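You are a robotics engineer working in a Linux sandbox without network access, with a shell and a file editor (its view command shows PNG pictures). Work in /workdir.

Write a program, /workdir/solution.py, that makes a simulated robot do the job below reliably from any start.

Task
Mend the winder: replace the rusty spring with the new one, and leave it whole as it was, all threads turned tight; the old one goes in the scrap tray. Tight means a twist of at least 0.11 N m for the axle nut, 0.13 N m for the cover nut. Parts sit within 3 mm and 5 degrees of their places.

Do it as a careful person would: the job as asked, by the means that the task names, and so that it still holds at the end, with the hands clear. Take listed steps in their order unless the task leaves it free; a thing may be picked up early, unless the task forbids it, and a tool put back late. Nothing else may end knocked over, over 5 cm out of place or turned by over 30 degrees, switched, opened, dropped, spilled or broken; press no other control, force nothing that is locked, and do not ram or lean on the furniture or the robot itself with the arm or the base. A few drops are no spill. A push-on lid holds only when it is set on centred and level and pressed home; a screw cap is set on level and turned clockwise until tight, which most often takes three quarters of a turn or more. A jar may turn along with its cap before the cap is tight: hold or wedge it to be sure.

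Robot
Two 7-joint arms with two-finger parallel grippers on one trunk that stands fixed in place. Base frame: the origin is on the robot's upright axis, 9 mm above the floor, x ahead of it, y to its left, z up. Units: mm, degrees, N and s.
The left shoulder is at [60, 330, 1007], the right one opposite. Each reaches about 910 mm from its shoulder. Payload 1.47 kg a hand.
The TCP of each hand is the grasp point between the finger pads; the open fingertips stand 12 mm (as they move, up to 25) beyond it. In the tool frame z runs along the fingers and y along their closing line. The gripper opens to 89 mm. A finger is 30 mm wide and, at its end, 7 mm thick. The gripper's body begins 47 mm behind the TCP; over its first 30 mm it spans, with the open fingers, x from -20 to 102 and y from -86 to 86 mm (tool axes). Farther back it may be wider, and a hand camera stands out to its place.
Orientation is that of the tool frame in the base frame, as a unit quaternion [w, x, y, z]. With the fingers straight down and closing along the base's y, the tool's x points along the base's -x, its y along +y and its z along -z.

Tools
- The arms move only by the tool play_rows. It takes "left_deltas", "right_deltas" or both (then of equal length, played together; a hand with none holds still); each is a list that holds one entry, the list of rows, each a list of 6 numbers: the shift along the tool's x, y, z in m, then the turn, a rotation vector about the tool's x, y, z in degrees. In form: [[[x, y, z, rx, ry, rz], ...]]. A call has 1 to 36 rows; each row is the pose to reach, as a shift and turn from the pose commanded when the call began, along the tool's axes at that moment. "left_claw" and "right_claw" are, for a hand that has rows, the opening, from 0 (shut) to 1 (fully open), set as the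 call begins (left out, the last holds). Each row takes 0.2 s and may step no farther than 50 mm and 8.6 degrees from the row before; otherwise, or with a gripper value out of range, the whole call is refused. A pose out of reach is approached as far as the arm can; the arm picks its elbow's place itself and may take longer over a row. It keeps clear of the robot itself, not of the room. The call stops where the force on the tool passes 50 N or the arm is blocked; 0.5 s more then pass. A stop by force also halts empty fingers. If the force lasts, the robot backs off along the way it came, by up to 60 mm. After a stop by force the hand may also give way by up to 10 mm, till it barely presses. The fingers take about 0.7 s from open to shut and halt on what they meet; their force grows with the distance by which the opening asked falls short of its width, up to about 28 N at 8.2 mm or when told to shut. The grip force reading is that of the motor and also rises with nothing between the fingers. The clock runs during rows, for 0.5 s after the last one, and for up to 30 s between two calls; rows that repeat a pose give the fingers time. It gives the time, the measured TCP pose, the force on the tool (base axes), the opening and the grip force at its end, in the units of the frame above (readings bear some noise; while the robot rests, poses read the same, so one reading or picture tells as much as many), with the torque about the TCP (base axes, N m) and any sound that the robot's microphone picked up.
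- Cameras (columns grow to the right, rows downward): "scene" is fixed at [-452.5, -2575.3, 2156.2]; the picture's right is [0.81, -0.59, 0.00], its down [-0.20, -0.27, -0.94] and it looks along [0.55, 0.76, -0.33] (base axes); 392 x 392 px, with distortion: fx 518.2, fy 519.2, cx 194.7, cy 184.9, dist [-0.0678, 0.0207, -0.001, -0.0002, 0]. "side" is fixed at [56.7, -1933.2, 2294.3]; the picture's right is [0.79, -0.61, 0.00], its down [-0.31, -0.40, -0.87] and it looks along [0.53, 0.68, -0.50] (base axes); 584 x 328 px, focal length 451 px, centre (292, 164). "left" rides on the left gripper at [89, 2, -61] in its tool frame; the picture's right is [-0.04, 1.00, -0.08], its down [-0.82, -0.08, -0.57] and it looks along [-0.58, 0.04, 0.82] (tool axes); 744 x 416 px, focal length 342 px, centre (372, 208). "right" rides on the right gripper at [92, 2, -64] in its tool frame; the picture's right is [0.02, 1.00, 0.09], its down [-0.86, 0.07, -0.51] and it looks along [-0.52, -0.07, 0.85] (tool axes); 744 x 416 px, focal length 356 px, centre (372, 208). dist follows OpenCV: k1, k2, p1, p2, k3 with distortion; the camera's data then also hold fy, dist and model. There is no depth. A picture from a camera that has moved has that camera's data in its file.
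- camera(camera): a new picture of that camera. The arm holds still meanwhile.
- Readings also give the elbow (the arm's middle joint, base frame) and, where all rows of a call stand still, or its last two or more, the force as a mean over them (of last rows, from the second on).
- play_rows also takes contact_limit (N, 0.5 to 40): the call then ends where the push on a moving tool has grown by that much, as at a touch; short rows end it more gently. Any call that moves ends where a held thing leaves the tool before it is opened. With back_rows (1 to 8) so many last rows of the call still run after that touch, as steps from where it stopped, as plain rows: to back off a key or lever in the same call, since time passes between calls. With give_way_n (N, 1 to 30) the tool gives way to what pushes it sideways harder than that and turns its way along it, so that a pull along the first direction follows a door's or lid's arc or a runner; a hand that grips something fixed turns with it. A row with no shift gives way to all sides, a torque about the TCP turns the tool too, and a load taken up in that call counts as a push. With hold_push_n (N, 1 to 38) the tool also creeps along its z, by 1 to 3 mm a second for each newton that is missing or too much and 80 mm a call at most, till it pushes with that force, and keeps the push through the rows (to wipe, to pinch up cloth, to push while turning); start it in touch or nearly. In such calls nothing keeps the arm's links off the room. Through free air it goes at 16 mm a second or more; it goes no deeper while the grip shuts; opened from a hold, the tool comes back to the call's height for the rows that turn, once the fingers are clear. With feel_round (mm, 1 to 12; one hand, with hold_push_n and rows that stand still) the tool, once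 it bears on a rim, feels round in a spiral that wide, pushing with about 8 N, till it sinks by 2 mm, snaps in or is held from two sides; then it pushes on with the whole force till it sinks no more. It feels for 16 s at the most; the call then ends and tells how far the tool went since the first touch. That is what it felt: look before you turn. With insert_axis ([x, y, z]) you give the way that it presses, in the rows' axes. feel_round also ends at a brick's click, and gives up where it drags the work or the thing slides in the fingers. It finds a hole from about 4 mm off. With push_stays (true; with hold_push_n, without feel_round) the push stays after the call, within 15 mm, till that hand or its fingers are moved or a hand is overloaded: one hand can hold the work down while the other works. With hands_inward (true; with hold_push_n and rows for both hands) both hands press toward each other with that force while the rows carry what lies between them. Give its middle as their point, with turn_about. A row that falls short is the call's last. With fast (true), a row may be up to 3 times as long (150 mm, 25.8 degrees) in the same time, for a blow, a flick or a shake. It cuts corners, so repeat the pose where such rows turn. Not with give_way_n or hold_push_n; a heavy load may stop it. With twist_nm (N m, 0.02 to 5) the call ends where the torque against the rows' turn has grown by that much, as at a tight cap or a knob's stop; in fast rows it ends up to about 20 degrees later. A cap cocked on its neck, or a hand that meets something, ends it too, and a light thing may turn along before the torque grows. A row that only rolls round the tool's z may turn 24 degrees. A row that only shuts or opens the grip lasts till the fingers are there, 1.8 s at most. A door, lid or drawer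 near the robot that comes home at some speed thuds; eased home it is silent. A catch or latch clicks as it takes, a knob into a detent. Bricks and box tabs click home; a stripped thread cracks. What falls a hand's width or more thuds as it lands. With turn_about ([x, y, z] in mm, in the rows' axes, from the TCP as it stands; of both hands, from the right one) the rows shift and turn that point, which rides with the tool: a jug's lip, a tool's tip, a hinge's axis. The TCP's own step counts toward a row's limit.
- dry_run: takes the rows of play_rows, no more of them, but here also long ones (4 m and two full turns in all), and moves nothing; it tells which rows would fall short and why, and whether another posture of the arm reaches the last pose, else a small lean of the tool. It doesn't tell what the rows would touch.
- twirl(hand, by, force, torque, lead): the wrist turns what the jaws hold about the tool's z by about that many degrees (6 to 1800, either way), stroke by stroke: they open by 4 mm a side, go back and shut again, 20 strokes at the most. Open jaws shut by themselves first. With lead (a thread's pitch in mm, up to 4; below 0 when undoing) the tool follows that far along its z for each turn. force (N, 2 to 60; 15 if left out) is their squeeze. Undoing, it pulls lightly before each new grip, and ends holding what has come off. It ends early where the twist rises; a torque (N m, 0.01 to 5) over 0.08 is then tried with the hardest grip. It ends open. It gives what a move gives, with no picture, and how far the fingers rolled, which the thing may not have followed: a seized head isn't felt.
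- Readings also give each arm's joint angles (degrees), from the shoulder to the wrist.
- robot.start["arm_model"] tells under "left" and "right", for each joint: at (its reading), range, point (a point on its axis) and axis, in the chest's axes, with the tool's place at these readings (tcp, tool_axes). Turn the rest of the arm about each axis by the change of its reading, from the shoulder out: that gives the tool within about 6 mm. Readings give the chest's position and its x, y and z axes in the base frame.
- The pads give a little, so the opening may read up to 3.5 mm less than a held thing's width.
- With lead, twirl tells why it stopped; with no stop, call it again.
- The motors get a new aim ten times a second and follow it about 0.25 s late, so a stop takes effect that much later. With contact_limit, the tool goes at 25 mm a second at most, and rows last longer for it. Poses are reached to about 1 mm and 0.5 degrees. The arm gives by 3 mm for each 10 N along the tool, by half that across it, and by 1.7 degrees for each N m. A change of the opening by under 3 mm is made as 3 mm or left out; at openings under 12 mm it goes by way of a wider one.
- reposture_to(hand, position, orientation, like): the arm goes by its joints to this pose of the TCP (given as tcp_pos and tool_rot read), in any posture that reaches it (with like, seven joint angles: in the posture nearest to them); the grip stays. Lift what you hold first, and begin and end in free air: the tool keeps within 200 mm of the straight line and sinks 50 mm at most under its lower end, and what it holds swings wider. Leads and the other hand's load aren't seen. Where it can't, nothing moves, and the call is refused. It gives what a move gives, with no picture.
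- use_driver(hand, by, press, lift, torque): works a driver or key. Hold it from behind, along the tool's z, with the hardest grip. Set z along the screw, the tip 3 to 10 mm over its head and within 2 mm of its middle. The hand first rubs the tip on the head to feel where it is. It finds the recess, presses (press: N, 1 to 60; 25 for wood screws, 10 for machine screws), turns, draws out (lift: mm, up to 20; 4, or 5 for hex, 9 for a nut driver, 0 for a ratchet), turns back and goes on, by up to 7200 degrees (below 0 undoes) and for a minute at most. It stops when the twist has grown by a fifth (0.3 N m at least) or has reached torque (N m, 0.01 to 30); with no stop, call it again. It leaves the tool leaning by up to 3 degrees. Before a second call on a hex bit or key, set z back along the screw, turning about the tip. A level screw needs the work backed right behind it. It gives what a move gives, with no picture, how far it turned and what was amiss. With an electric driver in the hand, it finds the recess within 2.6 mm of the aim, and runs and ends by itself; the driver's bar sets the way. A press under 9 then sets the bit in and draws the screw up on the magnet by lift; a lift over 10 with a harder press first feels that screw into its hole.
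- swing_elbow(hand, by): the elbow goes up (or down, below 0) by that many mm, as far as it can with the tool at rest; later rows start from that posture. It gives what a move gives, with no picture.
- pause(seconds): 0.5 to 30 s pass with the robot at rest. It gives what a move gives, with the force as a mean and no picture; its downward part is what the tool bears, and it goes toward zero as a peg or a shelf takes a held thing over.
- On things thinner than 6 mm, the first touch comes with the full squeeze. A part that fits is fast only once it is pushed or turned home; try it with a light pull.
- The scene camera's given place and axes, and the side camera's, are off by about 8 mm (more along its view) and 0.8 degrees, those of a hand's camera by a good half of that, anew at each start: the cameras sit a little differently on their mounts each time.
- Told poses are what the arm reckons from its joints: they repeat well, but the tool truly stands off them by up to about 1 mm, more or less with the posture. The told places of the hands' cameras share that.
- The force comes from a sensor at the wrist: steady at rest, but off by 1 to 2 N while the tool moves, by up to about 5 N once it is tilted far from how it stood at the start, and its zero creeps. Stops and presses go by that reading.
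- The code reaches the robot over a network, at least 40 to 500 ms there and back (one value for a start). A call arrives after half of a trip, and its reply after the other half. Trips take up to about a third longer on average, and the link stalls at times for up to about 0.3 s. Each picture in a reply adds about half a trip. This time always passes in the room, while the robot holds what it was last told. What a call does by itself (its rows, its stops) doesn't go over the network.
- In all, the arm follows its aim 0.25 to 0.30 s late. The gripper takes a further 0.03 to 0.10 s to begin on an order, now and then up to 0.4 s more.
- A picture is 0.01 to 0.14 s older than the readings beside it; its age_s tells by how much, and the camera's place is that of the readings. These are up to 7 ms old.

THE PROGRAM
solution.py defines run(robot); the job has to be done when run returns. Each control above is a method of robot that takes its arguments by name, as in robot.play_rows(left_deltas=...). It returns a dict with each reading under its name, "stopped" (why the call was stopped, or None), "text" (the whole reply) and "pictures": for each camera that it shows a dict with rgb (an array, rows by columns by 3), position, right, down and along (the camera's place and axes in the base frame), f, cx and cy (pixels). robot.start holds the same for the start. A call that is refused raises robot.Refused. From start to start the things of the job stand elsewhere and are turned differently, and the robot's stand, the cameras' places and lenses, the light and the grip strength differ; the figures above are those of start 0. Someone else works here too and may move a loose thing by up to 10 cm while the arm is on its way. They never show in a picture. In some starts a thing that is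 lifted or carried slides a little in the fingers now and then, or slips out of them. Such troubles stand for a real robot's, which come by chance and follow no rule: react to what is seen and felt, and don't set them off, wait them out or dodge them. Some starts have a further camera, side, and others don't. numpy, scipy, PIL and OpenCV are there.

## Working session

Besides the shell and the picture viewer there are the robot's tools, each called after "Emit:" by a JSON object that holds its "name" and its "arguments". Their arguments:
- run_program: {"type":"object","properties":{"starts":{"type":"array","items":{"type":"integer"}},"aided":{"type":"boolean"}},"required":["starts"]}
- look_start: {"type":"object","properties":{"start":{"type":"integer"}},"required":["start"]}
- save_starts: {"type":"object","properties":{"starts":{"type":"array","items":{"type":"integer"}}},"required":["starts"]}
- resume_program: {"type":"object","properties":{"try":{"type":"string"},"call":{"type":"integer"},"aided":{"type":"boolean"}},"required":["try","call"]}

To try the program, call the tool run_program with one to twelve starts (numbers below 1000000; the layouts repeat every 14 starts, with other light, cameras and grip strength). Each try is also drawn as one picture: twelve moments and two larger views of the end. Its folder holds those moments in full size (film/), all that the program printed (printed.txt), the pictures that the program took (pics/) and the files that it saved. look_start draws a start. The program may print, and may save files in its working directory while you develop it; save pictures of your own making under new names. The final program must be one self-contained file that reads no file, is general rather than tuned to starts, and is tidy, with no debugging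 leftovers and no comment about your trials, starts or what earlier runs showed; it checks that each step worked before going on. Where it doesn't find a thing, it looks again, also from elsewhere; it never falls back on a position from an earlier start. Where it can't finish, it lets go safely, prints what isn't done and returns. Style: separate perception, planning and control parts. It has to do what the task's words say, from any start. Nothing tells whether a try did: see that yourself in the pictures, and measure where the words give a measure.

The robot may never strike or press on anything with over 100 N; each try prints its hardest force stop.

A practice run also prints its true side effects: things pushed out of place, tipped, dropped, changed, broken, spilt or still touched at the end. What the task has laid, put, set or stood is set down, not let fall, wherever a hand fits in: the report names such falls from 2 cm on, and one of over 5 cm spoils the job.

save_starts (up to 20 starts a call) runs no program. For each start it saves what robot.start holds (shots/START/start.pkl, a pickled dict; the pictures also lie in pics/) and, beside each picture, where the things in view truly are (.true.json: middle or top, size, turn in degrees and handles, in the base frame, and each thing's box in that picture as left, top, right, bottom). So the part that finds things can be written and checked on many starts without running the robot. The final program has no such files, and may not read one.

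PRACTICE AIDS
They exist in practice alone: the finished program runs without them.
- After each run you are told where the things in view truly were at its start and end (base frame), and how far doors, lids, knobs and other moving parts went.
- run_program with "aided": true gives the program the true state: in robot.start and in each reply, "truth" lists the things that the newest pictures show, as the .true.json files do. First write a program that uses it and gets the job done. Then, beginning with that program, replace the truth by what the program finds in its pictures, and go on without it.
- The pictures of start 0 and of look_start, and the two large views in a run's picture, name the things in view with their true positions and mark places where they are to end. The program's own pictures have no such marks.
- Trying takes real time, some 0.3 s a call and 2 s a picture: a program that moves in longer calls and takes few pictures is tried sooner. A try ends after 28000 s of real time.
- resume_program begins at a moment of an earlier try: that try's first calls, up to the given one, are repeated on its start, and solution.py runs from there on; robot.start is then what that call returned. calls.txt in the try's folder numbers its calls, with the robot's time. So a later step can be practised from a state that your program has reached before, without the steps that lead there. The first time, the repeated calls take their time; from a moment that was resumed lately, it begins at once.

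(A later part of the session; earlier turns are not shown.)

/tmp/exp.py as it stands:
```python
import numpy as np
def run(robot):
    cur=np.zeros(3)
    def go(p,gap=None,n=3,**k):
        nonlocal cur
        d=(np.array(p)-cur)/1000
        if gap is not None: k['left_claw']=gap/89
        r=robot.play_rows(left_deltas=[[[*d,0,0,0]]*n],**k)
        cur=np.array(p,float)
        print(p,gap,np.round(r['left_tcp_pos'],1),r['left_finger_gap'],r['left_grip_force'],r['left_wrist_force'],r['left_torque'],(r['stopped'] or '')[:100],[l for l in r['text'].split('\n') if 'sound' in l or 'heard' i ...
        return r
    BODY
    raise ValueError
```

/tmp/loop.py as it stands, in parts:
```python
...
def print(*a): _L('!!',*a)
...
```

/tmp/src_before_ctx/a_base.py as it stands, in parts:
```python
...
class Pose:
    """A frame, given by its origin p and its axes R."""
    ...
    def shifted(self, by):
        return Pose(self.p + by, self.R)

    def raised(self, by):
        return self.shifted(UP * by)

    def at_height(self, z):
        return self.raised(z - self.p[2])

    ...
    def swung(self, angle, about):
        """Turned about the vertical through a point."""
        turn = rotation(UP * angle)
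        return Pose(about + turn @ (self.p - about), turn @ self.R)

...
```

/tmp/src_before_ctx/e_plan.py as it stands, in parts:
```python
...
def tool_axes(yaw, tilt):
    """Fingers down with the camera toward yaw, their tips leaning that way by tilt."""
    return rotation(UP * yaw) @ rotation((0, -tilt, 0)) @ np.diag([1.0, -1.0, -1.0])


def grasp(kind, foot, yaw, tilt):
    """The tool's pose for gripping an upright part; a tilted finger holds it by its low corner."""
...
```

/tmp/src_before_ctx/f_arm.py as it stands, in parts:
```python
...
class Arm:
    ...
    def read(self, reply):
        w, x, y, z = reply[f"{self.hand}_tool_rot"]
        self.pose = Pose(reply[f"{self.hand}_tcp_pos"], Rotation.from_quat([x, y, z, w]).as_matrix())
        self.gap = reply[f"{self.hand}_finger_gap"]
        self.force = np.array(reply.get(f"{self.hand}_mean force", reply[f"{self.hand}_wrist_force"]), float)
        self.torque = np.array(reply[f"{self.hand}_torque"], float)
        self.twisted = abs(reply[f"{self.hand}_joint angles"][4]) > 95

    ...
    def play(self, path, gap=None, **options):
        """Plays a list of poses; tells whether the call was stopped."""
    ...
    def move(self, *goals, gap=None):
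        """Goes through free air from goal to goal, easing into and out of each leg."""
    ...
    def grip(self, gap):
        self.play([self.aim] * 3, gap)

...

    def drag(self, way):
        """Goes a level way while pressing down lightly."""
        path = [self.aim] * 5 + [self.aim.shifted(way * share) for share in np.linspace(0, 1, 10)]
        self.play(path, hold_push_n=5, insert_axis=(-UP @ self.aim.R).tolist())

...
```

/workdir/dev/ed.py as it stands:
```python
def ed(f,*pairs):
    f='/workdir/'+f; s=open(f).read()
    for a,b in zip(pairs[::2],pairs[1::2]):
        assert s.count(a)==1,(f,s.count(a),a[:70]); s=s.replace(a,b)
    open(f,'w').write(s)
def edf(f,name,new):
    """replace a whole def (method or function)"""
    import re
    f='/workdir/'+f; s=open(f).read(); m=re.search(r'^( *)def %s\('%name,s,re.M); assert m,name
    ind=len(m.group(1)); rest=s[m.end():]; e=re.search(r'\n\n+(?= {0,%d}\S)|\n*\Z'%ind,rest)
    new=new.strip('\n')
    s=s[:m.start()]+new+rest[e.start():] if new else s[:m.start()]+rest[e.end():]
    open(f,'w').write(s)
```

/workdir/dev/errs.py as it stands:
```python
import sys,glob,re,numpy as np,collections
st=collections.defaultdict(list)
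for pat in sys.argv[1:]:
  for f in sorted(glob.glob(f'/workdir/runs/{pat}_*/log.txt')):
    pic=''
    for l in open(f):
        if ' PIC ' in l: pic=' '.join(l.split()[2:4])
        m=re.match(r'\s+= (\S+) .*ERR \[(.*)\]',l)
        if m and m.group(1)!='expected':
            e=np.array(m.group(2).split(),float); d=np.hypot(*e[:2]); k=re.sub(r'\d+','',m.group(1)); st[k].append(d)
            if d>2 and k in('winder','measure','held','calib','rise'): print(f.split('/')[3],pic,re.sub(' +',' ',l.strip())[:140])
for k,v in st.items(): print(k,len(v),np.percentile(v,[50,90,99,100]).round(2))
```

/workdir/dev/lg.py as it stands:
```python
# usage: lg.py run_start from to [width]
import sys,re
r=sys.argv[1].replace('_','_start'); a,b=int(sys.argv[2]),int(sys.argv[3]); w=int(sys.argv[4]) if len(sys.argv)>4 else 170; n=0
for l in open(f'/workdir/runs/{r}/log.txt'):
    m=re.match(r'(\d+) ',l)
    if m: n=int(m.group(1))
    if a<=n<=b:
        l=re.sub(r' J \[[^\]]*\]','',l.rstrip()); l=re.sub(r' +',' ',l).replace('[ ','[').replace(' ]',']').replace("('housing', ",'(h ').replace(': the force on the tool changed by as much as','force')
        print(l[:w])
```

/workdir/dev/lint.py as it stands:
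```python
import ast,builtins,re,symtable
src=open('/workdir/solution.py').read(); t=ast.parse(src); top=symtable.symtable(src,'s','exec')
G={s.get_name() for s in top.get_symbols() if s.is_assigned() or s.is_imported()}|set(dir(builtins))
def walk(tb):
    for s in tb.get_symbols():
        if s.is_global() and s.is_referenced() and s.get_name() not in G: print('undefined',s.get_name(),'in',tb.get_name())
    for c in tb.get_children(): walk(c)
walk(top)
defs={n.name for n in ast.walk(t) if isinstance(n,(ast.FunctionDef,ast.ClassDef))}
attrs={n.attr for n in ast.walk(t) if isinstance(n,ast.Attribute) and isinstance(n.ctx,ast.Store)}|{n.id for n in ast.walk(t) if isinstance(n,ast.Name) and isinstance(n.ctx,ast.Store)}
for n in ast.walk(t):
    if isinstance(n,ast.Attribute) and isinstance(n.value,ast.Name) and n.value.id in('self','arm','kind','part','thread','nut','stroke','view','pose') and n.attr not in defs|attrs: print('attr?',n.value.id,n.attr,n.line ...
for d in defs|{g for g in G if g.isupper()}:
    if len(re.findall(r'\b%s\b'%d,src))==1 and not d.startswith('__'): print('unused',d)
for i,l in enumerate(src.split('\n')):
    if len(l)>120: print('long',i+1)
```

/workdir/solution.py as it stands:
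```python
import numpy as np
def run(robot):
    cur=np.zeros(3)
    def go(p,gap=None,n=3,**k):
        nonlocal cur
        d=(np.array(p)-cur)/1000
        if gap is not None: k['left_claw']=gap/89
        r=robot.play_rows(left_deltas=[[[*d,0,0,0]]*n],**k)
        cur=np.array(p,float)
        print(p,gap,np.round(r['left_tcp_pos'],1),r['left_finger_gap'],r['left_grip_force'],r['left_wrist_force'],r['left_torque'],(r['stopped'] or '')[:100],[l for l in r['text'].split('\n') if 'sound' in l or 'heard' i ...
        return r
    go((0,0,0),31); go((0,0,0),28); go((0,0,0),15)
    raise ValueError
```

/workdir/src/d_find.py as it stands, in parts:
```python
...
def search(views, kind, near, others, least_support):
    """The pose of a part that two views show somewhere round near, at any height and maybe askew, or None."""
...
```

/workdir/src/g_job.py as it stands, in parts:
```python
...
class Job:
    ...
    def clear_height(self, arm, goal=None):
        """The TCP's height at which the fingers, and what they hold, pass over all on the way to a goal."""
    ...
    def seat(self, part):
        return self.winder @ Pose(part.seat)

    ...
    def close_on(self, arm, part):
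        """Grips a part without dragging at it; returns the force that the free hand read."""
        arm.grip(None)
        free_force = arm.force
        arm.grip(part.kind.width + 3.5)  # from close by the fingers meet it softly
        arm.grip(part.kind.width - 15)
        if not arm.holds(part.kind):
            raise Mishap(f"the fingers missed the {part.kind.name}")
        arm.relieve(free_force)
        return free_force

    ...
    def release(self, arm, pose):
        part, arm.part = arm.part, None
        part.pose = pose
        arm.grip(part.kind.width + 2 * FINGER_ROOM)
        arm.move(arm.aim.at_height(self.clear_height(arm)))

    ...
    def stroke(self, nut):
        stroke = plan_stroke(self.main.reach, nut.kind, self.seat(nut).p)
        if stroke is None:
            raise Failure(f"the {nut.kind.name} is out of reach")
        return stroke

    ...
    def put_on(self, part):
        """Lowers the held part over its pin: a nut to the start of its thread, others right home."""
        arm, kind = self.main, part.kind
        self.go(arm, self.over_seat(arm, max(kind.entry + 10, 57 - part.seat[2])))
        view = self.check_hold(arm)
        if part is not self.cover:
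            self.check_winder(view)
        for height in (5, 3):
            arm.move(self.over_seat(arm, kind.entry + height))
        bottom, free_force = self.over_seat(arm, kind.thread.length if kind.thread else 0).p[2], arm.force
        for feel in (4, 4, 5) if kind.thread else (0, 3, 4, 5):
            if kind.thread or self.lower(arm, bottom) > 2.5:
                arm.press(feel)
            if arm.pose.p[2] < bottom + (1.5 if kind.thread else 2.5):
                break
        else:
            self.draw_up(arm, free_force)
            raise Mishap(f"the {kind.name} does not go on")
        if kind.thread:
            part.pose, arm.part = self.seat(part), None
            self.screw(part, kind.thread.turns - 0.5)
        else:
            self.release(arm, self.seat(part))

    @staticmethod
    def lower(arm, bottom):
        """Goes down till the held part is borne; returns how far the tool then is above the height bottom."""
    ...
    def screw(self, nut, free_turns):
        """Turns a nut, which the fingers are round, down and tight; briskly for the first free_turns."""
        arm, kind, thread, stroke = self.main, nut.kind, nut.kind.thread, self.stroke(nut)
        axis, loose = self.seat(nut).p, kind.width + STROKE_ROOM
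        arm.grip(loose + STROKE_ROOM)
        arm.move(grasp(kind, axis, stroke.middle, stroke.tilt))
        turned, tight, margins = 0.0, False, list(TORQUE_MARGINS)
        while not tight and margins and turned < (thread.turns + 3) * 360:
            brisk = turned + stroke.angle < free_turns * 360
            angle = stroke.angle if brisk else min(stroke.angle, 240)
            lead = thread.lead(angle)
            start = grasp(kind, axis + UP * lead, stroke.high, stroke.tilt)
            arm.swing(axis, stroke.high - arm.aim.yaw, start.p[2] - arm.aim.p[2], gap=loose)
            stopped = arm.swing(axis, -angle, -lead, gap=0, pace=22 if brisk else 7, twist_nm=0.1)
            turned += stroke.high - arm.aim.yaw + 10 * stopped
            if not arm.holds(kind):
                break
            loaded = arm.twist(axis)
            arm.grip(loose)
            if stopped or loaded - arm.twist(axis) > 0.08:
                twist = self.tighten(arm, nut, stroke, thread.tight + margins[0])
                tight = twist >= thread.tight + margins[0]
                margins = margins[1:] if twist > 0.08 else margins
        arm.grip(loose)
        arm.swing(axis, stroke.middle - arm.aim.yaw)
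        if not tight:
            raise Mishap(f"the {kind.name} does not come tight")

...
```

```bash
cd /workdir && cat > /tmp/exp2.py <<'EOF'


def run(robot):
    arm=Arm.__new__(Arm); arm.robot,arm.hand=robot,'left'; arm.read(robot.start); arm.aim=arm.pose; arm.part=None
    rng=np.random.default_rng(1); home=Pose((706.8,86.6,799.8),tool_axes(6,0)); stats={}
    for i in range(150):
        mode=((15,),(33.5,15),(31,28,15))[i%3]
        off=rng.uniform(-1.2,1.2,3)*(1,1,0.6)
        arm.grip(39)
        arm.play([home.shifted(off)]*2)
        hit=False
        for g in mode:
            if arm.play([arm.aim]*3,g): hit=True; print(i,mode,g,off.round(1),arm.gap)
        stats.setdefault(mode,[]).append(hit)
        if arm.play([arm.aim.swung(rng.uniform(3,8),home.p)]*1): print(i,'turn stop')
    print({k:(sum(v),len(v)) for k,v in stats.items()})
    raise ValueError
EOF
cat src/*.py /tmp/exp2.py > solution.py
```

```text
(no output)
```

Emit:
{"name": "resume_program", "arguments": {"try": "032_start217", "call": 183}}

```text
start 217: the program crashed; ended at 1475 s after 750 calls; force stops 0; side effects: winder reel is still touched; picture: runs/034_start217/film.png
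truly, at the start (base frame, mm): new spring middle [725.0, -87.0, 748.0], turned 164.0 degrees; winder cover middle [708.0, 65.0, 779.0], turned -83.0 degrees; cover nut middle [660.0, 122.0, 788.0], turned -34.0 degrees; cover nut middle [756.0, 9.0, 787.0], turned -83.0 degrees; winder scrap top [752.0, -179.0, 746.0], turned 12.0 degrees
truly, at the end (base frame, mm): new spring middle [725.0, -87.0, 748.0], turned 164.0 degrees; strap reel middle [707.0, 86.0, 771.0], turned -71.0 degrees; guide roller middle [685.0, 11.0, 758.0], turned -137.0 degrees; guide roller middle [717.0, 15.0, 758.0], turned -128.0 degrees; winder cover middle [681.0, 239.0, 763.0], turned -84.0 degrees; axle nut middle [587.0, 216.0, 747.0], turned 5.0 degrees; cover nut middle [575.0, 167.0, 748.0], turned 114.0 degrees; cover nut middle [597.0, -117.0, 748.0], turned -64.0 degrees; winder scrap top [752.0, -180.0, 746.0], turned 12.0 degrees; winder housing middle [709.0, 65.0, 767.0], turned -83.0 degrees; winder work board middle [669.0, 60.0, 739.0], turned -83.0 degrees; scrap tray middle [752.0, -180.0, 754.0], turned 12.0 degrees; shutter winder leaflet middle [1015.0, 3.0, 859.0], turned -77.0 degrees
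119 (31, 28, 15) 15 [ 1.  -1.  -0.2] 27.6
{(15,): (0, 50), (33.5, 15): (0, 50), (31, 28, 15): (1, 50)}
Traceback (most recent call last):
  File "solution.py", line 1899, in run
    raise ValueError
ValueError
```

```bash
cd /workdir && python - <<'EOF'
import sys; sys.path.insert(0,'dev')
from ed import *
ed('src/g_job.py',"""        arm.grip(part.kind.width + 3.5)  # from close by the fingers meet it softly
""","")
EOF
for s in 219 203; do n=$(grep -B1 '!! While' runs/032_start$s/log.txt | head -1 | cut -d' ' -f1); python dev/lg.py 032_$s $((n-6)) $((n+5)) 170; echo; done
```

```text
441 PIC v047 check_hold<put_on<install (h [746.0, 123.0, 771.0], -83.0, 0)
 = held cover nut [697.9 180.4 802.6] y-6.6 l0.2 true [697. 180. 803.] y-163 tilt 0 ERR [0.9 0.4 -0.4]
 = expected cover nut [698.4 180.5 803.1] y-6.6 l0.2 true [697. 180. 803.] y-163 tilt 0 ERR [1.4 0.5 0.1]
 = winder winder housing [742.9 145.3 745.6] y-83.1 l0.0 true [743.3 144.8 746.] y-83 tilt 0 ERR [-0.4 0.4 -0.4]
442 t855 L move<put_on<install [697.6 180.3 826.] y0.0 l0.5 g19.2 F [0.1 0.3 0.8] Tz0.01
443 t856 L move<put_on<install [697.7 180.3 823.7] y0.0 l0.2 g19.2 F [-0.1 0.3 0.8] Tz0.01
444 t874 L press<put_on<install [697.8 178.9 817.2] y0.1 l0.6 g18.4 F [0.1 0.8 5.] Tz0.02 the left tool went since the first touch: [-0.5, -1.2, -0.2]
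445 t876 L grip<screw<put_on [698. 179. 817.3] y0.1 l0.6 g34.8 F [0.6 0.3 0.5] Tz0.01
446 t878 L move<screw<put_on [694.1 173.2 809.7] y-0.6 l0.3 g34.8 F [0.2 0.1 2.7] Tz0.01
447 t879 L slide<move<screw [694.2 176.1 809.6] y-0.6 l0.4 g34.8 F [-0.2 -0.3 0.5] Tz0.00 STOP 2 force was asked; the comman
!! While trying to fit the cover nut: a move fell short.
448 t881 L grip<free_hand [695.3 176.1 809.8] y-0.6 l0.4 g43.6 F [0.1 -0.4 0.2] Tz0.01
449 t883 L slide<free_hand [694.9 176.3 839.2] y-0.6 l0.5 g43.6 F [-0.1 -0.2 0.1] Tz0.01
450 t884 L move<go<view_of [652.6 178.8 910.1] y-13.2 l20.0 g88.8 F [0.4 0.4 0.9] Tz-0.02
451 PIC v048 view_of<find<install (h [746.0, 122.0, 771.0], -83.0, 0)
452 t886 L move<go<view_of [653.2 247.8 911.1] y-6.8 l20.0 g88.8 F [0. 0. 0.3] Tz0.00

208 t457 R move<go<straddle [634.6 -62.3 815.3] y6.7 l14.8 g60.0 F [-1.1 -0.6 -0.3] Tz0.02
209 PIC v022 straddle<pick<pick_loose (h [712.0, 64.0, 767.0], -83.0, 0)
 = spot10 z742 rusty spring [638.4 -62. 741.3] y0.0 l0.0 true [637. -62. 742.] y-78 tilt 0 ERR [1.4 0. -0.7]
 = measure rusty spring [638.6 -62. 741.8] y0.0 l0.0 true [637. -62. 742.] y-78 tilt 0 ERR [1.6 0. -0.2]
210 t459 R move<straddle<pick [636.5 -62.5 807.] y6.7 l14.8 g60.0 F [-1.1 -0.7 -0.4] Tz0.02
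211 t462 R slide<straddle<pick [635.9 -62.7 769.5] y6.7 l14.8 g60.0 F [-1.2 -0.6 -0.5] Tz0.03
212 t463 R grip<close_on<pick [635.9 -62.7 769.7] y6.7 l14.8 g60.0 F [-1.1 -0.6 -0.5] Tz0.03
213 t464 R grip<close_on<pick [635.9 -62.7 769.7] y6.7 l14.8 g54.0 F [-1.1 -0.6 -0.5] Tz0.03
214 t466 R grip<close_on<pick [635.9 -62.7 769.7] y6.7 l14.8 g36.0 F [-1.1 -0.6 -0.5] Tz0.02
!! While trying to lay the rusty spring in the scrap tray: the fingers missed the rusty spring.
215 t468 R grip<free_hand [635.9 -62.7 769.7] y6.7 l14.8 g44.9 F [-1.1 -0.6 -0.4] Tz0.02
216 t471 R slide<free_hand [636.1 -62.2 829.3] y6.7 l14.8 g44.9 F [-0.9 -0.8 -0.6] Tz0.03
217 t473 R move<go<view_of [729.3 -187.2 915.2] y12.4 l19.8 g88.8 F [-1.2 -1.1 -0.5] Tz0.04
218 PIC v023 view_of<find_tray<is_in_tray (h [712.0, 64.0, 767.0], -83.0, 0)
 = tray scrap tray [757.1 -181.2 741.8] y102.1 l0.0 true [756. -181. 742.] y12 tilt 0 ERR [1.1 -0.2 -0.2]
219 t476 R move<rest<go [620.1 -329.9 977.3] y0.2 l0.3 g88.8 F [-0.1 0.1 0.3] Tz0.00
```

```bash
cd /workdir && grep -E '^(43[89]|44[0-9]|45[0-9]) t' runs/032_start219/log.txt | cut -c1-260 | sed 's/  */ /g'; grep -c 'fell short' runs/*/log.txt | grep -v ':0'
```

```text
438 t849 L grip<close_on<pick [606. 256.5 774. ] y6.7 l0.2 g19.2 F [-0. -0. 0.8] Tz0.01 J [4, 31, 4, 109, -3, 40, 17] 
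439 t850 L slide<draw_up<pick [606.6 256.3 783.5] y6.7 l0.2 g19.2 F [ 0.3 -0.3 0.2] Tz0.00 J [4, 30, 4, 109, -3, 41, 16] 
440 t854 L move<go<put_on [698.5 180.4 830.3] y-0.0 l0.5 g19.2 F [0.1 0.2 0.6] Tz0.00 J [9, 45, 6, 75, -5, 60, 16] 
442 t855 L move<put_on<install [697.6 180.3 826. ] y0.0 l0.5 g19.2 F [0.1 0.3 0.8] Tz0.01 J [9, 45, 6, 76, -5, 59, 16] 
443 t856 L move<put_on<install [697.7 180.3 823.7] y0.0 l0.2 g19.2 F [-0.1 0.3 0.8] Tz0.01 J [9, 45, 6, 75, -5, 60, 16] 
444 t874 L press<put_on<install [697.8 178.9 817.2] y0.1 l0.6 g18.4 F [0.1 0.8 5. ] Tz0.02 J [10, 45, 5, 76, -5, 58, 16] the left tool went since the first touch: [-0.5, -1.2, -0.2]
445 t876 L grip<screw<put_on [698. 179. 817.3] y0.1 l0.6 g34.8 F [0.6 0.3 0.5] Tz0.01 J [10, 45, 5, 76, -5, 58, 16] 
446 t878 L move<screw<put_on [694.1 173.2 809.7] y-0.6 l0.3 g34.8 F [0.2 0.1 2.7] Tz0.01 J [10, 46, 6, 76, -5, 58, 16] 
447 t879 L slide<move<screw [694.2 176.1 809.6] y-0.6 l0.4 g34.8 F [-0.2 -0.3 0.5] Tz0.00 J [9, 46, 6, 77, -4, 58, 15] STOP 2 : the force on the tool changed by as much as was asked; the comman 
448 t881 L grip<free_hand [695.3 176.1 809.8] y-0.6 l0.4 g43.6 F [ 0.1 -0.4 0.2] Tz0.01 J [9, 46, 6, 76, -4, 58, 15] 
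449 t883 L slide<free_hand [694.9 176.3 839.2] y-0.6 l0.5 g43.6 F [-0.1 -0.2 0.1] Tz0.01 J [9, 44, 6, 75, -4, 62, 15] 
450 t884 L move<go<view_of [652.6 178.8 910.1] y-13.2 l20.0 g88.8 F [0.4 0.4 0.9] Tz-0.02 J [6, 18, 9, 111, -6, 32, 5] 
452 t886 L move<go<view_of [653.2 247.8 911.1] y-6.8 l20.0 g88.8 F [0. 0. 0.3] Tz0.00 J [2, 16, 6, 114, -4, 30, 4] 
454 t890 L move<go<straddle [698. 179.2 847.1] y-0.1 l0.0 g28.8 F [-0.4 -0.1 0.8] Tz0.01 J [10, 44, 6, 74, -4, 63, 15] 
456 t891 L move<straddle<install [697.6 180.4 833.2] y-0.1 l0.0 g28.8 F [0.4 0. 0.9] Tz0.01 J [9, 44, 6, 75, -4, 61, 15] 
457 t893 L slide<straddle<install [697.5 179.7 811.7] y-0.1 l0.0 g28.8 F [ 0. -0.1 0.4] Tz0.01 J [10, 46, 5, 76, -4, 58, 16] 
458 t894 L grip<screw<install [697.5 179.7 811.8] y-0.1 l0.0 g34.8 F [ 0. -0.1 0.4] Tz0.01 J [10, 46, 5, 76, -4, 58, 16] 
459 t895 L move<screw<install [697.5 179.7 811.8] y-0.1 l0.0 g34.8 F [ 0. -0.1 0.5] Tz0.01 J [10, 46, 5, 76, -4, 58, 16] 
runs/018_start4/log.txt:6
runs/018_start5/log.txt:1
runs/021_start21/log.txt:1
runs/022_start1/log.txt:19
runs/022_start11/log.txt:12
runs/022_start4/log.txt:22
runs/022_start9/log.txt:12
runs/032_start219/log.txt:1
```

```bash
cd /workdir && cat > dev/pr.py <<'EOF'
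import glob,re,sys,numpy as np
np.set_printoptions(precision=1,suppress=True)
rows=[]
for pat in sys.argv[1:]:
  for f in sorted(glob.glob(f'runs/{pat}_*/log.txt')):
    L=[l for l in open(f) if re.match(r'\d+ t\d',l)]
    P=lambda l:np.array(re.search(r'\[(.*?)\]',l).group(1).split(),float); T=lambda l:int(l.split()[1][1:])
    for i,l in enumerate(L):
        if ' slide<move' in l: print('SLIDE',f[5:17],L[i-1].split()[0],L[i-1].split()[3],P(L[i-1])-P(l))
        if ' press<put_on' in l and 'grip<screw' in L[i+1]:
            rows.append((T(l)-T(L[i-1]),np.hypot(*(P(L[i+2])-P(L[i-1]))[:2]),np.hypot(*(P(l)-P(L[i-1]))[:2]),f[5:17],l.split()[0],l.split(']')[3][:150].strip()))
print(len(rows),'dur',np.percentile([r[0] for r in rows],[0,25,50,75,100]),'off',np.percentile([r[1] for r in rows],[50,90,100]))
for r in sorted(rows,key=lambda r:-r[1])[:6]: print(r)
for r in sorted(rows,key=lambda r:-r[0])[:6]: print(r)
EOF
python dev/pr.py 028 032
```

```text
SLIDE 028_start201 399 move<screw<put_on [-2.2 -3.2 -0.7]
SLIDE 028_start208 413 move<screw<put_on [ 2.6  0.1 -2.1]
SLIDE 028_start210 420 move<screw<put_on [-0.9  0.5 -1.5]
SLIDE 032_start213 271 move<screw<put_on [ 0.7  3.2 -3.3]
SLIDE 032_start214 470 move<screw<put_on [ 0.4 -3.4 -0.8]
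SLIDE 032_start218 343 move<release<put_on [ 0.8  0.5 -5.1]
SLIDE 032_start218 456 move<screw<put_on [-0.9 -2.3 -0.1]
SLIDE 032_start219 446 move<screw<put_on [-0.1 -2.9  0.1]
SLIDE 032_start220 364 move<release<put_on [ 0.1 -0.1 -4.5]
SLIDE 032_start221 461 move<screw<put_on [ 0.8  6.8 -0.7]
72 dur [ 4.   5.   6.   9.2 18. ] off [0.9 2.6 8. ]
(18, np.float64(7.960527620704577), np.float64(1.4035668847618192), '032_start219', '444', 'the left tool went since the first touch: [-0.5, -1.2, -0.2')
(18, np.float64(7.840918313565042), np.float64(0.7071067811865958), '032_start221', '459', 'the left tool went since the first touch: [-0.9, -0.1, -0.2')
(18, np.float64(5.280151512977573), np.float64(1.6643316977092923), '028_start201', '397', 'the left tool went since the first touch: [-1.1, -1.4, -0.1')
(18, np.float64(3.1575306807693875), np.float64(0.41231056256174264), '032_start213', '269', 'the left tool went since the first touch: [-0.1, 0.3, -0.4')
(17, np.float64(3.0870698080865897), np.float64(1.3892443989449301), '028_start208', '411', 'the left tool went since the first touch: [0.8, 0.3, -0.2')
(18, np.float64(3.036445290137794), np.float64(2.061552812808862), '032_start214', '468', 'the left tool went since the first touch: [-0.4, -1.5, 0.0')
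(18, np.float64(5.280151512977573), np.float64(1.6643316977092923), '028_start201', '397', 'the left tool went since the first touch: [-1.1, -1.4, -0.1')
(18, np.float64(0.6082762530298201), np.float64(1.3038404810404882), '028_start210', '418', 'the left tool went since the first touch: [0.3, 0.9, -0.2')
(18, np.float64(3.1575306807693875), np.float64(0.41231056256174264), '032_start213', '269', 'the left tool went since the first touch: [-0.1, 0.3, -0.4')
(18, np.float64(3.036445290137794), np.float64(2.061552812808862), '032_start214', '468', 'the left tool went since the first touch: [-0.4, -1.5, 0.0')
(18, np.float64(2.640075756488832), np.float64(1.7691806012953544), '032_start218', '454', 'the left tool went since the first touch: [-1.0, -0.4, -0.2')
(18, np.float64(7.960527620704577), np.float64(1.4035668847618192), '032_start219', '444', 'the left tool went since the first touch: [-0.5, -1.2, -0.2')
```

```bash
cd /workdir && sed 's/BODY/go((0,0,0),44); go((0,0,0)); go((0,0,-4)); go((0,0,-5)); go((3,3,-5))/' /tmp/exp.py > solution.py; sed -i 's/    cur=np.zeros(3)/    cur=np.zeros(3); print(robot.start["text"][:1500])/' solution.py
```

```text
(no output)
```

Emit:
{"name": "resume_program", "arguments": {"try": "032_start219", "call": 444}}

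```text
start 219: the program crashed; ended at 881 s after 5 calls; force stops 0; side effects: none; picture: runs/035_start219/film.png
truly, at the start (base frame, mm): new spring middle [624.0, 75.0, 752.0], turned -121.0 degrees; winder cover middle [745.0, 123.0, 784.0], turned -83.0 degrees; cover nut middle [697.0, 180.0, 792.0], turned 61.0 degrees; winder scrap top [744.0, -140.0, 750.0], turned 168.0 degrees; winder work board middle [705.0, 118.0, 743.0], turned -83.0 degrees; winder housing middle [745.0, 123.0, 771.0], turned -83.0 degrees; scrap tray middle [744.0, -140.0, 758.0], turned 168.0 degrees
truly, at the end (base frame, mm): new spring middle [743.0, 144.0, 756.0], turned -69.0 degrees; winder cover middle [745.0, 122.0, 783.0], turned -83.0 degrees; cover nut middle [698.0, 179.0, 796.0], turned -158.0 degrees; rusty spring middle [745.0, -142.0, 756.0], turned -100.0 degrees; winder scrap top [745.0, -141.0, 750.0], turned 168.0 degrees; winder work board middle [706.0, 118.0, 743.0], turned -83.0 degrees; winder housing middle [746.0, 122.0, 771.0], turned -83.0 degrees; scrap tray middle [745.0, -141.0, 758.0], turned 168.0 degrees; shutter winder leaflet middle [1028.0, 114.0, 864.0], turned -78.0 degrees
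t: 873.8
left_tcp_pos: [697.8, 179.0, 817.2]
left_tool_rot: [-0.002, 1.0, 0.001, 0.004]
left_wrist_force: [6.6, 6.7, 4.4]
left_mean force: [0.14, 0.85, 4.95]
left_torque: [0.09, 0.0, 0.02]
left_finger_gap: 18.4
left_grip_force: 28.4
left_joint angles: [9.8, 45.3, 5.3, 76.2, -5.0, 58.2, 16.2]
left_elbow: [301.0, 284.0, 1176.1]
right_tcp_pos: [619.6, -328.9, 976.8]
right_tool_rot: [-0.001, 1.0, -0.002, 0.0]
right_wrist_force: [-0.1, 0.0, 0.1]
right_mean force: [-0.16, -0.07, 0.13]
right_torque: [-0.01, -0.03, -0.02]
right_finger_gap: 88.8
right_grip_force: 0.1
right_joint angles: [-1.1, 17.0, 1.3, 93.7, -0.3, 69.3, 0.5]
right_elbow: [195.9, -331.1, 1271.9]
left joints allow a turn about the tool's z of: [210.0, -180.0]
the left tool went since the first touch: [-0.5, -1.2, -0.2]
chest position: [-0.1, 0.2, 1007.0]
chest axes: [[1.0, 0.0, -0.0001], [0.0, 1.0, -0.0001], [0.0001, 0.0001, 1.0]]
head pan, tilt: [-4.9, 46.2]
(0, 0, 0) 44 [698.  179.1 817.3] 43.6 0.0 [0.2, 0.1, 0.3] [0.0, 0.05, 0.01]  []
(0, 0, 0) None [697.9 179.1 817.2] 43.6 0.0 [0.2, 0.0, 0.2] [0.02, 0.04, 0.01]  []
(0, 0, -4) None [694.1 172.4 818.1] 43.6 0.1 [0.3, 0.1, 0.2] [-0.01, 0.07, 0.01]  []
(0, 0, -5) None [694.1 172.4 819. ] 43.6 0.0 [0.3, -0.2, 0.1] [0.04, 0.06, 0.01]  []
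(3, 3, -5) None [697.1 170.1 818.9] 43.6 0.1 [-0.1, -0.2, 0.0] [0.04, 0.01, 0.01]  []
Traceback (most recent call last):
  File "solution.py", line 13, in run
    raise ValueError
ValueError
```

```bash
cd /workdir && python - <<'EOF'
import sys; sys.path.insert(0,'dev')
from ed import *
ed('src/f_arm.py',"""    def drag(self, way):
""",'''    def stand_off(self, gap):
        """Opens wide and rises a little to find the arm's aim again, which a press leaves some mm off."""
        self.grip(gap)
        self.play([self.aim.raised(5)] * 3)
        self.aim = self.pose

    def drag(self, way):
''')
ed('src/g_job.py',"""        if kind.thread:
            part.pose, arm.part = self.seat(part), None
            self.screw(part, kind.thread.turns - 0.5)
        else:
            self.release(arm, self.seat(part))
""","""        part.pose, arm.part = self.seat(part), None
        arm.stand_off(kind.width + 22)
        if kind.thread:
            self.screw(part, kind.thread.turns - 0.5)
        else:
            arm.move(arm.aim.at_height(self.clear_height(arm)))
""",
"""        arm.grip(loose + STROKE_ROOM)
        arm.move(grasp(kind, axis, stroke.middle, stroke.tilt))
""","""        arm.move(grasp(kind, axis, stroke.middle, stroke.tilt))
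""")
EOF
sh dev/build.sh final && python dev/lint.py; sh dev/build.sh
```

```text
1887 solution.py
unused run
1989 solution.py
```

Emit:
{"name": "run_program", "arguments": {"starts": [223,224,225,226,227,228,229,230,231,232,233,245], "aided": true}}

```text
start 223: the program ran to its end; ended at 1087 s after 536 calls; force stops 0; side effects: none; picture: runs/036_start223/film.png
truly, at the start (base frame, mm): new spring middle [662.0, -58.0, 746.0], turned 169.0 degrees; winder cover middle [715.0, 73.0, 778.0], turned -93.0 degrees; cover nut middle [677.0, 137.0, 786.0], turned -109.0 degrees; cover nut middle [753.0, 9.0, 787.0], turned -128.0 degrees; winder scrap top [713.0, -182.0, 744.0], turned 50.0 degrees; scrap tray middle [713.0, -182.0, 752.0], turned 50.0 degrees; winder work board middle [675.0, 75.0, 737.0], turned -93.0 degrees; winder housing middle [715.0, 73.0, 765.0], turned -93.0 degrees
truly, at the end (base frame, mm): new spring middle [716.0, 94.0, 750.0], turned 169.0 degrees; winder cover middle [715.0, 73.0, 778.0], turned -93.0 degrees; cover nut middle [678.0, 137.0, 785.0], turned 23.0 degrees; cover nut middle [753.0, 8.0, 785.0], turned 59.0 degrees; rusty spring middle [714.0, -183.0, 750.0], turned -39.0 degrees; winder scrap top [713.0, -183.0, 744.0], turned 50.0 degrees; scrap tray middle [713.0, -183.0, 752.0], turned 50.0 degrees; winder work board middle [675.0, 74.0, 737.0], turned -93.0 degrees; winder housing middle [715.0, 73.0, 765.0], turned -93.0 degrees
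[t1087 c536] The winder is mended and the rusty spring is in the scrap tray.

start 224: the program ran to its end; ended at 904 s after 492 calls; force stops 0; side effects: none; picture: runs/036_start224/film.png
truly, at the start (base frame, mm): new spring middle [815.0, -34.0, 742.0], turned -58.0 degrees; winder cover middle [734.0, 125.0, 773.0], turned -88.0 degrees; cover nut middle [691.0, 186.0, 781.0], turned -88.0 degrees; cover nut middle [776.0, 64.0, 781.0], turned 180.0 degrees; winder scrap top [733.0, -119.0, 740.0], turned 111.0 degrees; scrap tray middle [733.0, -119.0, 748.0], turned 111.0 degrees
truly, at the end (base frame, mm): new spring middle [733.0, 148.0, 746.0], turned -68.0 degrees; winder cover middle [733.0, 126.0, 773.0], turned -89.0 degrees; cover nut middle [691.0, 187.0, 781.0], turned -42.0 degrees; cover nut middle [776.0, 65.0, 781.0], turned 63.0 degrees; rusty spring middle [733.0, -117.0, 746.0], turned -69.0 degrees; winder scrap top [732.0, -118.0, 740.0], turned 111.0 degrees; winder work board middle [694.0, 124.0, 733.0], turned -88.0 degrees; winder housing middle [734.0, 126.0, 761.0], turned -89.0 degrees; scrap tray middle [732.0, -118.0, 748.0], turned 111.0 degrees
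[t904 c492] The winder is mended and the rusty spring is in the scrap tray.

start 225: the program ran to its end; ended at 991 s after 522 calls; force stops 0; side effects: none; picture: runs/036_start225/film.png
truly, at the start (base frame, mm): new spring middle [654.0, -68.0, 758.0], turned -44.0 degrees; winder cover middle [730.0, 93.0, 789.0], turned -88.0 degrees; cover nut middle [687.0, 154.0, 797.0], turned -88.0 degrees; cover nut middle [773.0, 33.0, 797.0], turned -88.0 degrees; winder scrap top [719.0, -175.0, 756.0], turned -83.0 degrees; scrap tray middle [719.0, -175.0, 764.0], turned -83.0 degrees; winder work board middle [690.0, 92.0, 749.0], turned -88.0 degrees; winder housing middle [730.0, 93.0, 777.0], turned -88.0 degrees
truly, at the end (base frame, mm): new spring middle [730.0, 116.0, 762.0], turned -43.0 degrees; winder cover middle [730.0, 94.0, 789.0], turned -88.0 degrees; cover nut middle [688.0, 155.0, 797.0], turned -32.0 degrees; cover nut middle [774.0, 33.0, 797.0], turned -150.0 degrees; rusty spring middle [723.0, -176.0, 762.0], turned -83.0 degrees; winder scrap top [720.0, -176.0, 756.0], turned -83.0 degrees; scrap tray middle [720.0, -176.0, 764.0], turned -83.0 degrees; winder work board middle [691.0, 92.0, 749.0], turned -88.0 degrees; winder housing middle [731.0, 94.0, 777.0], turned -88.0 degrees
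[t991 c522] The winder is mended and the rusty spring is in the scrap tray.

start 226: the program ran to its end; ended at 1020 s after 487 calls; force stops 1, the hardest at 50 N; side effects: none; picture: runs/036_start226/film.png
truly, at the start (base frame, mm): new spring middle [705.0, -38.0, 753.0], turned 76.0 degrees; winder cover middle [726.0, 116.0, 785.0], turned -89.0 degrees; cover nut middle [683.0, 177.0, 792.0], turned -89.0 degrees; cover nut middle [768.0, 55.0, 794.0], turned 174.0 degrees; winder scrap top [705.0, -140.0, 751.0], turned 7.0 degrees; scrap tray middle [705.0, -140.0, 759.0], turned 7.0 degrees; winder work board middle [685.0, 115.0, 744.0], turned -89.0 degrees
truly, at the end (base frame, mm): new spring middle [725.0, 139.0, 757.0], turned 74.0 degrees; winder cover middle [725.0, 117.0, 785.0], turned -89.0 degrees; cover nut middle [683.0, 178.0, 792.0], turned -32.0 degrees; cover nut middle [767.0, 56.0, 792.0], turned 52.0 degrees; rusty spring middle [706.0, -139.0, 757.0], turned -80.0 degrees; winder scrap top [705.0, -139.0, 751.0], turned 7.0 degrees; scrap tray middle [705.0, -139.0, 759.0], turned 7.0 degrees; winder work board middle [686.0, 116.0, 744.0], turned -89.0 degrees; winder housing middle [725.0, 117.0, 773.0], turned -89.0 degrees
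[t1020 c487] The winder is mended and the rusty spring is in the scrap tray.

start 227: the program ran to its end; ended at 1057 s after 480 calls; force stops 0; side effects: none; picture: runs/036_start227/film.png
truly, at the start (base frame, mm): new spring middle [640.0, 1.0, 759.0], turned 97.0 degrees; winder cover middle [736.0, 146.0, 791.0], turned -92.0 degrees; cover nut middle [697.0, 209.0, 799.0], turned 32.0 degrees; cover nut middle [774.0, 82.0, 799.0], turned 173.0 degrees; winder scrap top [819.0, -114.0, 757.0], turned 152.0 degrees; winder work board middle [696.0, 147.0, 750.0], turned -92.0 degrees; winder housing middle [736.0, 145.0, 778.0], turned -92.0 degrees; scrap tray middle [819.0, -114.0, 765.0], turned 152.0 degrees
truly, at the end (base frame, mm): new spring middle [736.0, 168.0, 763.0], turned 98.0 degrees; winder cover middle [735.0, 145.0, 790.0], turned -93.0 degrees; cover nut middle [698.0, 209.0, 798.0], turned 167.0 degrees; cover nut middle [774.0, 82.0, 798.0], turned -1.0 degrees; rusty spring middle [821.0, -111.0, 763.0], turned -117.0 degrees; winder scrap top [820.0, -112.0, 757.0], turned 153.0 degrees; winder work board middle [696.0, 147.0, 750.0], turned -92.0 degrees; winder housing middle [736.0, 146.0, 778.0], turned -93.0 degrees; scrap tray middle [820.0, -112.0, 765.0], turned 153.0 degrees
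[t1057 c480] The winder is mended and the rusty spring is in the scrap tray.

start 228: the program ran to its end; ended at 983 s after 519 calls; force stops 0; side effects: none; picture: runs/036_start228/film.png
truly, at the start (base frame, mm): new spring middle [821.0, -20.0, 747.0], turned -89.0 degrees; winder cover middle [720.0, 97.0, 779.0], turned -90.0 degrees; cover nut middle [679.0, 159.0, 786.0], turned -90.0 degrees; winder scrap top [692.0, -150.0, 745.0], turned -98.0 degrees; scrap tray middle [692.0, -150.0, 753.0], turned -98.0 degrees; winder work board middle [680.0, 97.0, 738.0], turned -90.0 degrees; winder housing middle [720.0, 97.0, 766.0], turned -90.0 degrees
truly, at the end (base frame, mm): new spring middle [720.0, 119.0, 751.0], turned -112.0 degrees; winder cover middle [719.0, 98.0, 779.0], turned -91.0 degrees; cover nut middle [680.0, 160.0, 786.0], turned -47.0 degrees; cover nut middle [761.0, 35.0, 786.0], turned 108.0 degrees; rusty spring middle [693.0, -150.0, 751.0], turned -98.0 degrees; winder scrap top [692.0, -150.0, 745.0], turned -98.0 degrees; scrap tray middle [692.0, -150.0, 753.0], turned -98.0 degrees; winder work board middle [680.0, 97.0, 738.0], turned -90.0 degrees; winder housing middle [720.0, 97.0, 766.0], turned -91.0 degrees; shutter winder leaflet middle [968.0, 132.0, 859.0], turned -93.0 degrees
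[t983 c519] The winder is mended and the rusty spring is in the scrap tray.

start 229: the program ran to its end; ended at 1006 s after 490 calls; force stops 0; side effects: none; picture: runs/036_start229/film.png
truly, at the start (base frame, mm): new spring middle [610.0, 52.0, 757.0], turned 119.0 degrees; winder cover middle [730.0, 124.0, 788.0], turned -86.0 degrees; cover nut middle [685.0, 183.0, 796.0], turned -86.0 degrees; cover nut middle [775.0, 65.0, 797.0], turned -151.0 degrees; winder scrap top [750.0, -109.0, 755.0], turned 134.0 degrees
truly, at the end (base frame, mm): new spring middle [729.0, 146.0, 761.0], turned 118.0 degrees; winder cover middle [729.0, 125.0, 788.0], turned -87.0 degrees; cover nut middle [685.0, 184.0, 796.0], turned -32.0 degrees; cover nut middle [774.0, 65.0, 796.0], turned 46.0 degrees; rusty spring middle [750.0, -108.0, 761.0], turned -47.0 degrees; winder scrap top [750.0, -109.0, 755.0], turned 134.0 degrees; winder work board middle [690.0, 121.0, 748.0], turned -86.0 degrees; winder housing middle [730.0, 124.0, 776.0], turned -87.0 degrees; scrap tray middle [750.0, -109.0, 763.0], turned 134.0 degrees
[t1006 c490] The winder is mended and the rusty spring is in the scrap tray.

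start 230: the program ran to its end; ended at 1079 s after 491 calls; force stops 0; side effects: none; picture: runs/036_start230/film.png
truly, at the start (base frame, mm): new spring middle [645.0, 82.0, 744.0], turned 133.0 degrees; winder cover middle [737.0, 119.0, 775.0], turned -87.0 degrees; cover nut middle [692.0, 178.0, 783.0], turned -87.0 degrees; winder scrap top [756.0, -132.0, 742.0], turned -88.0 degrees; winder work board middle [697.0, 116.0, 735.0], turned -87.0 degrees; scrap tray middle [756.0, -132.0, 750.0], turned -88.0 degrees; winder housing middle [737.0, 119.0, 763.0], turned -87.0 degrees
truly, at the end (base frame, mm): winder cover middle [737.0, 119.0, 775.0], turned -87.0 degrees; cover nut middle [693.0, 178.0, 783.0], turned -40.0 degrees; cover nut middle [782.0, 59.0, 783.0], turned 177.0 degrees; rusty spring middle [756.0, -133.0, 748.0], turned -90.0 degrees; winder scrap top [756.0, -132.0, 742.0], turned -88.0 degrees; scrap tray middle [756.0, -132.0, 750.0], turned -88.0 degrees; winder work board middle [698.0, 116.0, 735.0], turned -87.0 degrees; winder housing middle [737.0, 118.0, 763.0], turned -87.0 degrees
[t1079 c491] The winder is mended and the rusty spring is in the scrap tray.

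start 231: the program ran to its end; ended at 1052 s after 560 calls; force stops 0; side effects: none; picture: runs/036_start231/film.png
truly, at the start (base frame, mm): new spring middle [725.0, -86.0, 748.0], turned 164.0 degrees; winder cover middle [708.0, 66.0, 779.0], turned -83.0 degrees; cover nut middle [660.0, 122.0, 788.0], turned -34.0 degrees; cover nut middle [756.0, 9.0, 787.0], turned -83.0 degrees; winder scrap top [752.0, -179.0, 746.0], turned 12.0 degrees; scrap tray middle [752.0, -179.0, 754.0], turned 12.0 degrees; winder work board middle [669.0, 61.0, 739.0], turned -83.0 degrees
truly, at the end (base frame, mm): new spring middle [707.0, 87.0, 752.0], turned 164.0 degrees; winder cover middle [708.0, 65.0, 779.0], turned -84.0 degrees; cover nut middle [661.0, 122.0, 787.0], turned 53.0 degrees; cover nut middle [757.0, 8.0, 787.0], turned -148.0 degrees; rusty spring middle [754.0, -179.0, 752.0], turned -78.0 degrees; winder scrap top [753.0, -179.0, 746.0], turned 12.0 degrees; scrap tray middle [753.0, -179.0, 754.0], turned 12.0 degrees; winder housing middle [709.0, 65.0, 767.0], turned -84.0 degrees; winder work board middle [669.0, 61.0, 739.0], turned -83.0 degrees
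[t1052 c560] The winder is mended and the rusty spring is in the scrap tray.

start 232: the program ran to its end; ended at 911 s after 485 calls; force stops 0; side effects: none; picture: runs/036_start232/film.png
truly, at the start (base frame, mm): new spring middle [766.0, 14.0, 748.0], turned 176.0 degrees; winder cover middle [736.0, 135.0, 780.0], turned -94.0 degrees; cover nut middle [699.0, 200.0, 788.0], turned -58.0 degrees; cover nut middle [773.0, 71.0, 788.0], turned -92.0 degrees; winder scrap top [685.0, -117.0, 746.0], turned 164.0 degrees
truly, at the end (base frame, mm): new spring middle [737.0, 157.0, 752.0], turned 156.0 degrees; winder cover middle [736.0, 135.0, 780.0], turned -94.0 degrees; cover nut middle [699.0, 200.0, 787.0], turned 75.0 degrees; cover nut middle [772.0, 70.0, 787.0], turned 101.0 degrees; rusty spring middle [686.0, -115.0, 752.0], turned -107.0 degrees; winder scrap top [685.0, -116.0, 746.0], turned 164.0 degrees; winder work board middle [696.0, 138.0, 739.0], turned -94.0 degrees; scrap tray middle [685.0, -116.0, 754.0], turned 164.0 degrees; winder housing middle [736.0, 135.0, 767.0], turned -94.0 degrees
[t911 c485] The winder is mended and the rusty spring is in the scrap tray.

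start 233: the program ran to its end; ended at 968 s after 504 calls; force stops 0; side effects: none; picture: runs/036_start233/film.png
truly, at the start (base frame, mm): new spring middle [624.0, 75.0, 752.0], turned -121.0 degrees; winder cover middle [745.0, 123.0, 784.0], turned -83.0 degrees; cover nut middle [697.0, 180.0, 792.0], turned 61.0 degrees; cover nut middle [793.0, 66.0, 791.0], turned 52.0 degrees; winder scrap top [744.0, -140.0, 750.0], turned 168.0 degrees; scrap tray middle [744.0, -140.0, 758.0], turned 168.0 degrees
truly, at the end (base frame, mm): winder cover middle [744.0, 124.0, 783.0], turned -83.0 degrees; cover nut middle [697.0, 180.0, 791.0], turned -178.0 degrees; cover nut middle [793.0, 67.0, 791.0], turned -106.0 degrees; rusty spring middle [747.0, -138.0, 756.0], turned -107.0 degrees; winder scrap top [745.0, -139.0, 750.0], turned 168.0 degrees; scrap tray middle [745.0, -139.0, 758.0], turned 168.0 degrees; winder work board middle [706.0, 119.0, 743.0], turned -83.0 degrees; winder housing middle [745.0, 124.0, 771.0], turned -83.0 degrees
[t968 c504] The winder is mended and the rusty spring is in the scrap tray.

start 245: the program ran to its end; ended at 940 s after 495 calls; force stops 0; side effects: none; picture: runs/036_start245/film.png
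truly, at the start (base frame, mm): new spring middle [725.0, -86.0, 748.0], turned 164.0 degrees; winder cover middle [708.0, 66.0, 779.0], turned -83.0 degrees; cover nut middle [660.0, 122.0, 788.0], turned -34.0 degrees; cover nut middle [756.0, 9.0, 787.0], turned -83.0 degrees; winder scrap top [752.0, -179.0, 746.0], turned 12.0 degrees; winder work board middle [669.0, 61.0, 739.0], turned -83.0 degrees; winder housing middle [708.0, 66.0, 767.0], turned -83.0 degrees
truly, at the end (base frame, mm): new spring middle [706.0, 87.0, 752.0], turned 164.0 degrees; winder cover middle [708.0, 65.0, 779.0], turned -83.0 degrees; cover nut middle [661.0, 122.0, 787.0], turned 89.0 degrees; cover nut middle [757.0, 8.0, 787.0], turned -154.0 degrees; rusty spring middle [753.0, -181.0, 752.0], turned -78.0 degrees; winder scrap top [753.0, -180.0, 746.0], turned 12.0 degrees; scrap tray middle [753.0, -180.0, 754.0], turned 12.0 degrees; winder housing middle [709.0, 65.0, 767.0], turned -83.0 degrees; winder work board middle [669.0, 60.0, 739.0], turned -83.0 degrees
[t940 c495] The winder is mended and the rusty spring is in the scrap tray.
```

```bash
cd /workdir; for r in runs/036_*; do grep -H '!! While' $r/log.txt | cut -c6-; grep -H 'limit at 50' $r/log.txt | cut -c6-120; done; python dev/errs.py 036 | tail -12; python dev/pr.py 036 | head -8; cat > dev/tq.py <<'EOF'
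import glob,re,sys,numpy as np
for pat in sys.argv[1:]:
  for f in sorted(glob.glob(f'runs/{pat}_*/log.txt')):
    L=[l for l in open(f) if re.match(r'\d+ t\d|##',l)]; out=[]; n=0
    Tz=lambda l:float(re.search(r'Tz(\S+)',l).group(1))
    for i,l in enumerate(L):
        if l.startswith('##'): n=0
        if 'grip<close_on<tighten' in l: n+=.5
        if ' tighten<screw' in l and 'grip<screw' in L[i+1]: out.append('%.2f(%d)'%(Tz(l)-Tz(L[i+1]),n))
    print(f[5:17],*out)
EOF
python dev/tq.py 032 036
```

```text
036_start224/log.txt:!! While trying to take off the cover nut: the cover nut slipped out.
036_start226/log.txt:171 t375 L grip<close_on<pick [724.  138.7 804.7] y1.0 l0.4 g29.9 F [ 0.  -0.1  0.9] Tz-0.01 J
036_start230/log.txt:!! While trying to take off the cover: the cover slipped out.
036_start231/log.txt:!! While trying to fit the cover nut: the cover nut slipped out.
036_start231/log.txt:!! While trying to fit the cover nut: the cover nut lies the other way up.
036_start231/log.txt:!! While trying to fit the cover nut: the cover nut stood on its head.
036_start231/log.txt:!! While trying to fit the cover nut: the cover nut lay on its side.
036_start233/log.txt:!! While trying to take off the reel: the reel slipped out.
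036_start233/log.txt:!! While trying to fit the reel: the reel is not to be seen where it was.
036_start227 v043 check_hold<put_on<install = winder winder housing [738.4 168.3 753.3] y-92.3 l0.0 true [736.8 167. 753. ] y-92 tilt 0 ERR [1.7 1.3 0.3]
036_start228 v054 check_hold<put_on<install = held cover nut [676.9 160.2 798.1] y0.1 l0.0 true [679. 161. 800.] y-22 tilt 0 ERR [-2.1 -0.8 -1.9]
036_start233 v053 check_hold<put_on<install = winder winder housing [741.4 145. 745.5] y-83.4 l0.0 true [743.3 145.8 746. ] y-83 tilt 0 ERR [-1.9 -0.8 -0.5]
calib 12 [0.75 1.03 1.25 1.27]
spot 255 [0.71 1.43 2.53 2.92]
tray 47 [1.   1.88 2.35 2.48]
winder 208 [0.67 1.46 2.06 2.4 ]
measure 94 [0.69 1.33 2.11 2.27]
held 84 [0.67 1.41 1.81 2.25]
rise 72 [0.73 1.46 1.77 1.92]
search 10 [0.72 2.18 6.09 6.52]
search^ 1 [0.5 0.5 0.5 0.5]
032_start203 0.19(1) 0.22(3) 0.21(1)
032_start212 0.21(1) 0.34(3) 0.22(1)
032_start213 0.33(1) 0.24(1) 0.25(1)
032_start214 0.18(1) 0.23(1) 0.23(1)
032_start215 0.24(1) 0.23(1) 0.23(1)
032_start216 0.24(1) 0.26(7) 0.26(1)
032_start217 0.19(1) 0.27(1) 0.22(1)
032_start218 0.36(1) 0.21(1) 0.23(3)
032_start219 0.20(1) 0.21(1) 0.33(1)
032_start220 0.20(1) 0.21(1) 0.26(1)
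032_start221 0.20(1) 0.23(1) 0.27(3)
032_start222 0.23(1) 0.23(1) 0.24(3)
036_start223 0.18(1) 0.22(2) 0.24(2)
036_start224 0.20(1) 0.19(1) 0.22(1)
036_start225 0.23(1) 0.21(1) 0.29(1)
036_start226 0.21(1) 0.23(1) 0.22(1)
036_start227 0.19(1) 0.22(1) 0.22(1)
036_start228 0.40(1) 0.21(1) 0.26(1)
036_start229 0.18(1) 0.25(1) 0.21(1)
036_start230 0.19(1) 0.19(1) 0.23(1)
036_start231 0.30(1) 0.23(1) 0.22(1)
036_start232 0.18(1) 0.25(1) 0.22(1)
036_start233 0.19(1) 0.22(1) 0.27(1)
036_start245 0.19(1) 0.22(1) 0.26(1)Traceback (most recent call last):
  File "/workdir/dev/pr.py", line 12, in <module>
    print(len(rows),'dur',np.percentile([r[0] for r in rows],[0,25,50,75,100]),'off',np.percentile([r[1] for r in rows],[50,90,100]))
                          ~~~~~~~~~~~~~^^^^^^^^^^^^^^^^^^^^^^^^^^^^^^^^^^^^^^^
    return _quantile_unchecked(
        a, q, axis, out, overwrite_input, method, keepdims, weights)
    return _ureduce(a,
                    func=_quantile_ureduce_func,
    ...<5 lines>...
                    overwrite_input=overwrite_input,
                    method=method)
    r = func(a, **kwargs)
    result = _quantile(arr,
                       quantiles=q,
    ...<2 lines>...
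                       out=out,
                       weights=wgt)
    slices_having_nans = np.isnan(arr[-1, ...])
                                  ~~~^^^^^^^^^
IndexError: index -1 is out of bounds for axis 0 with size 0
```

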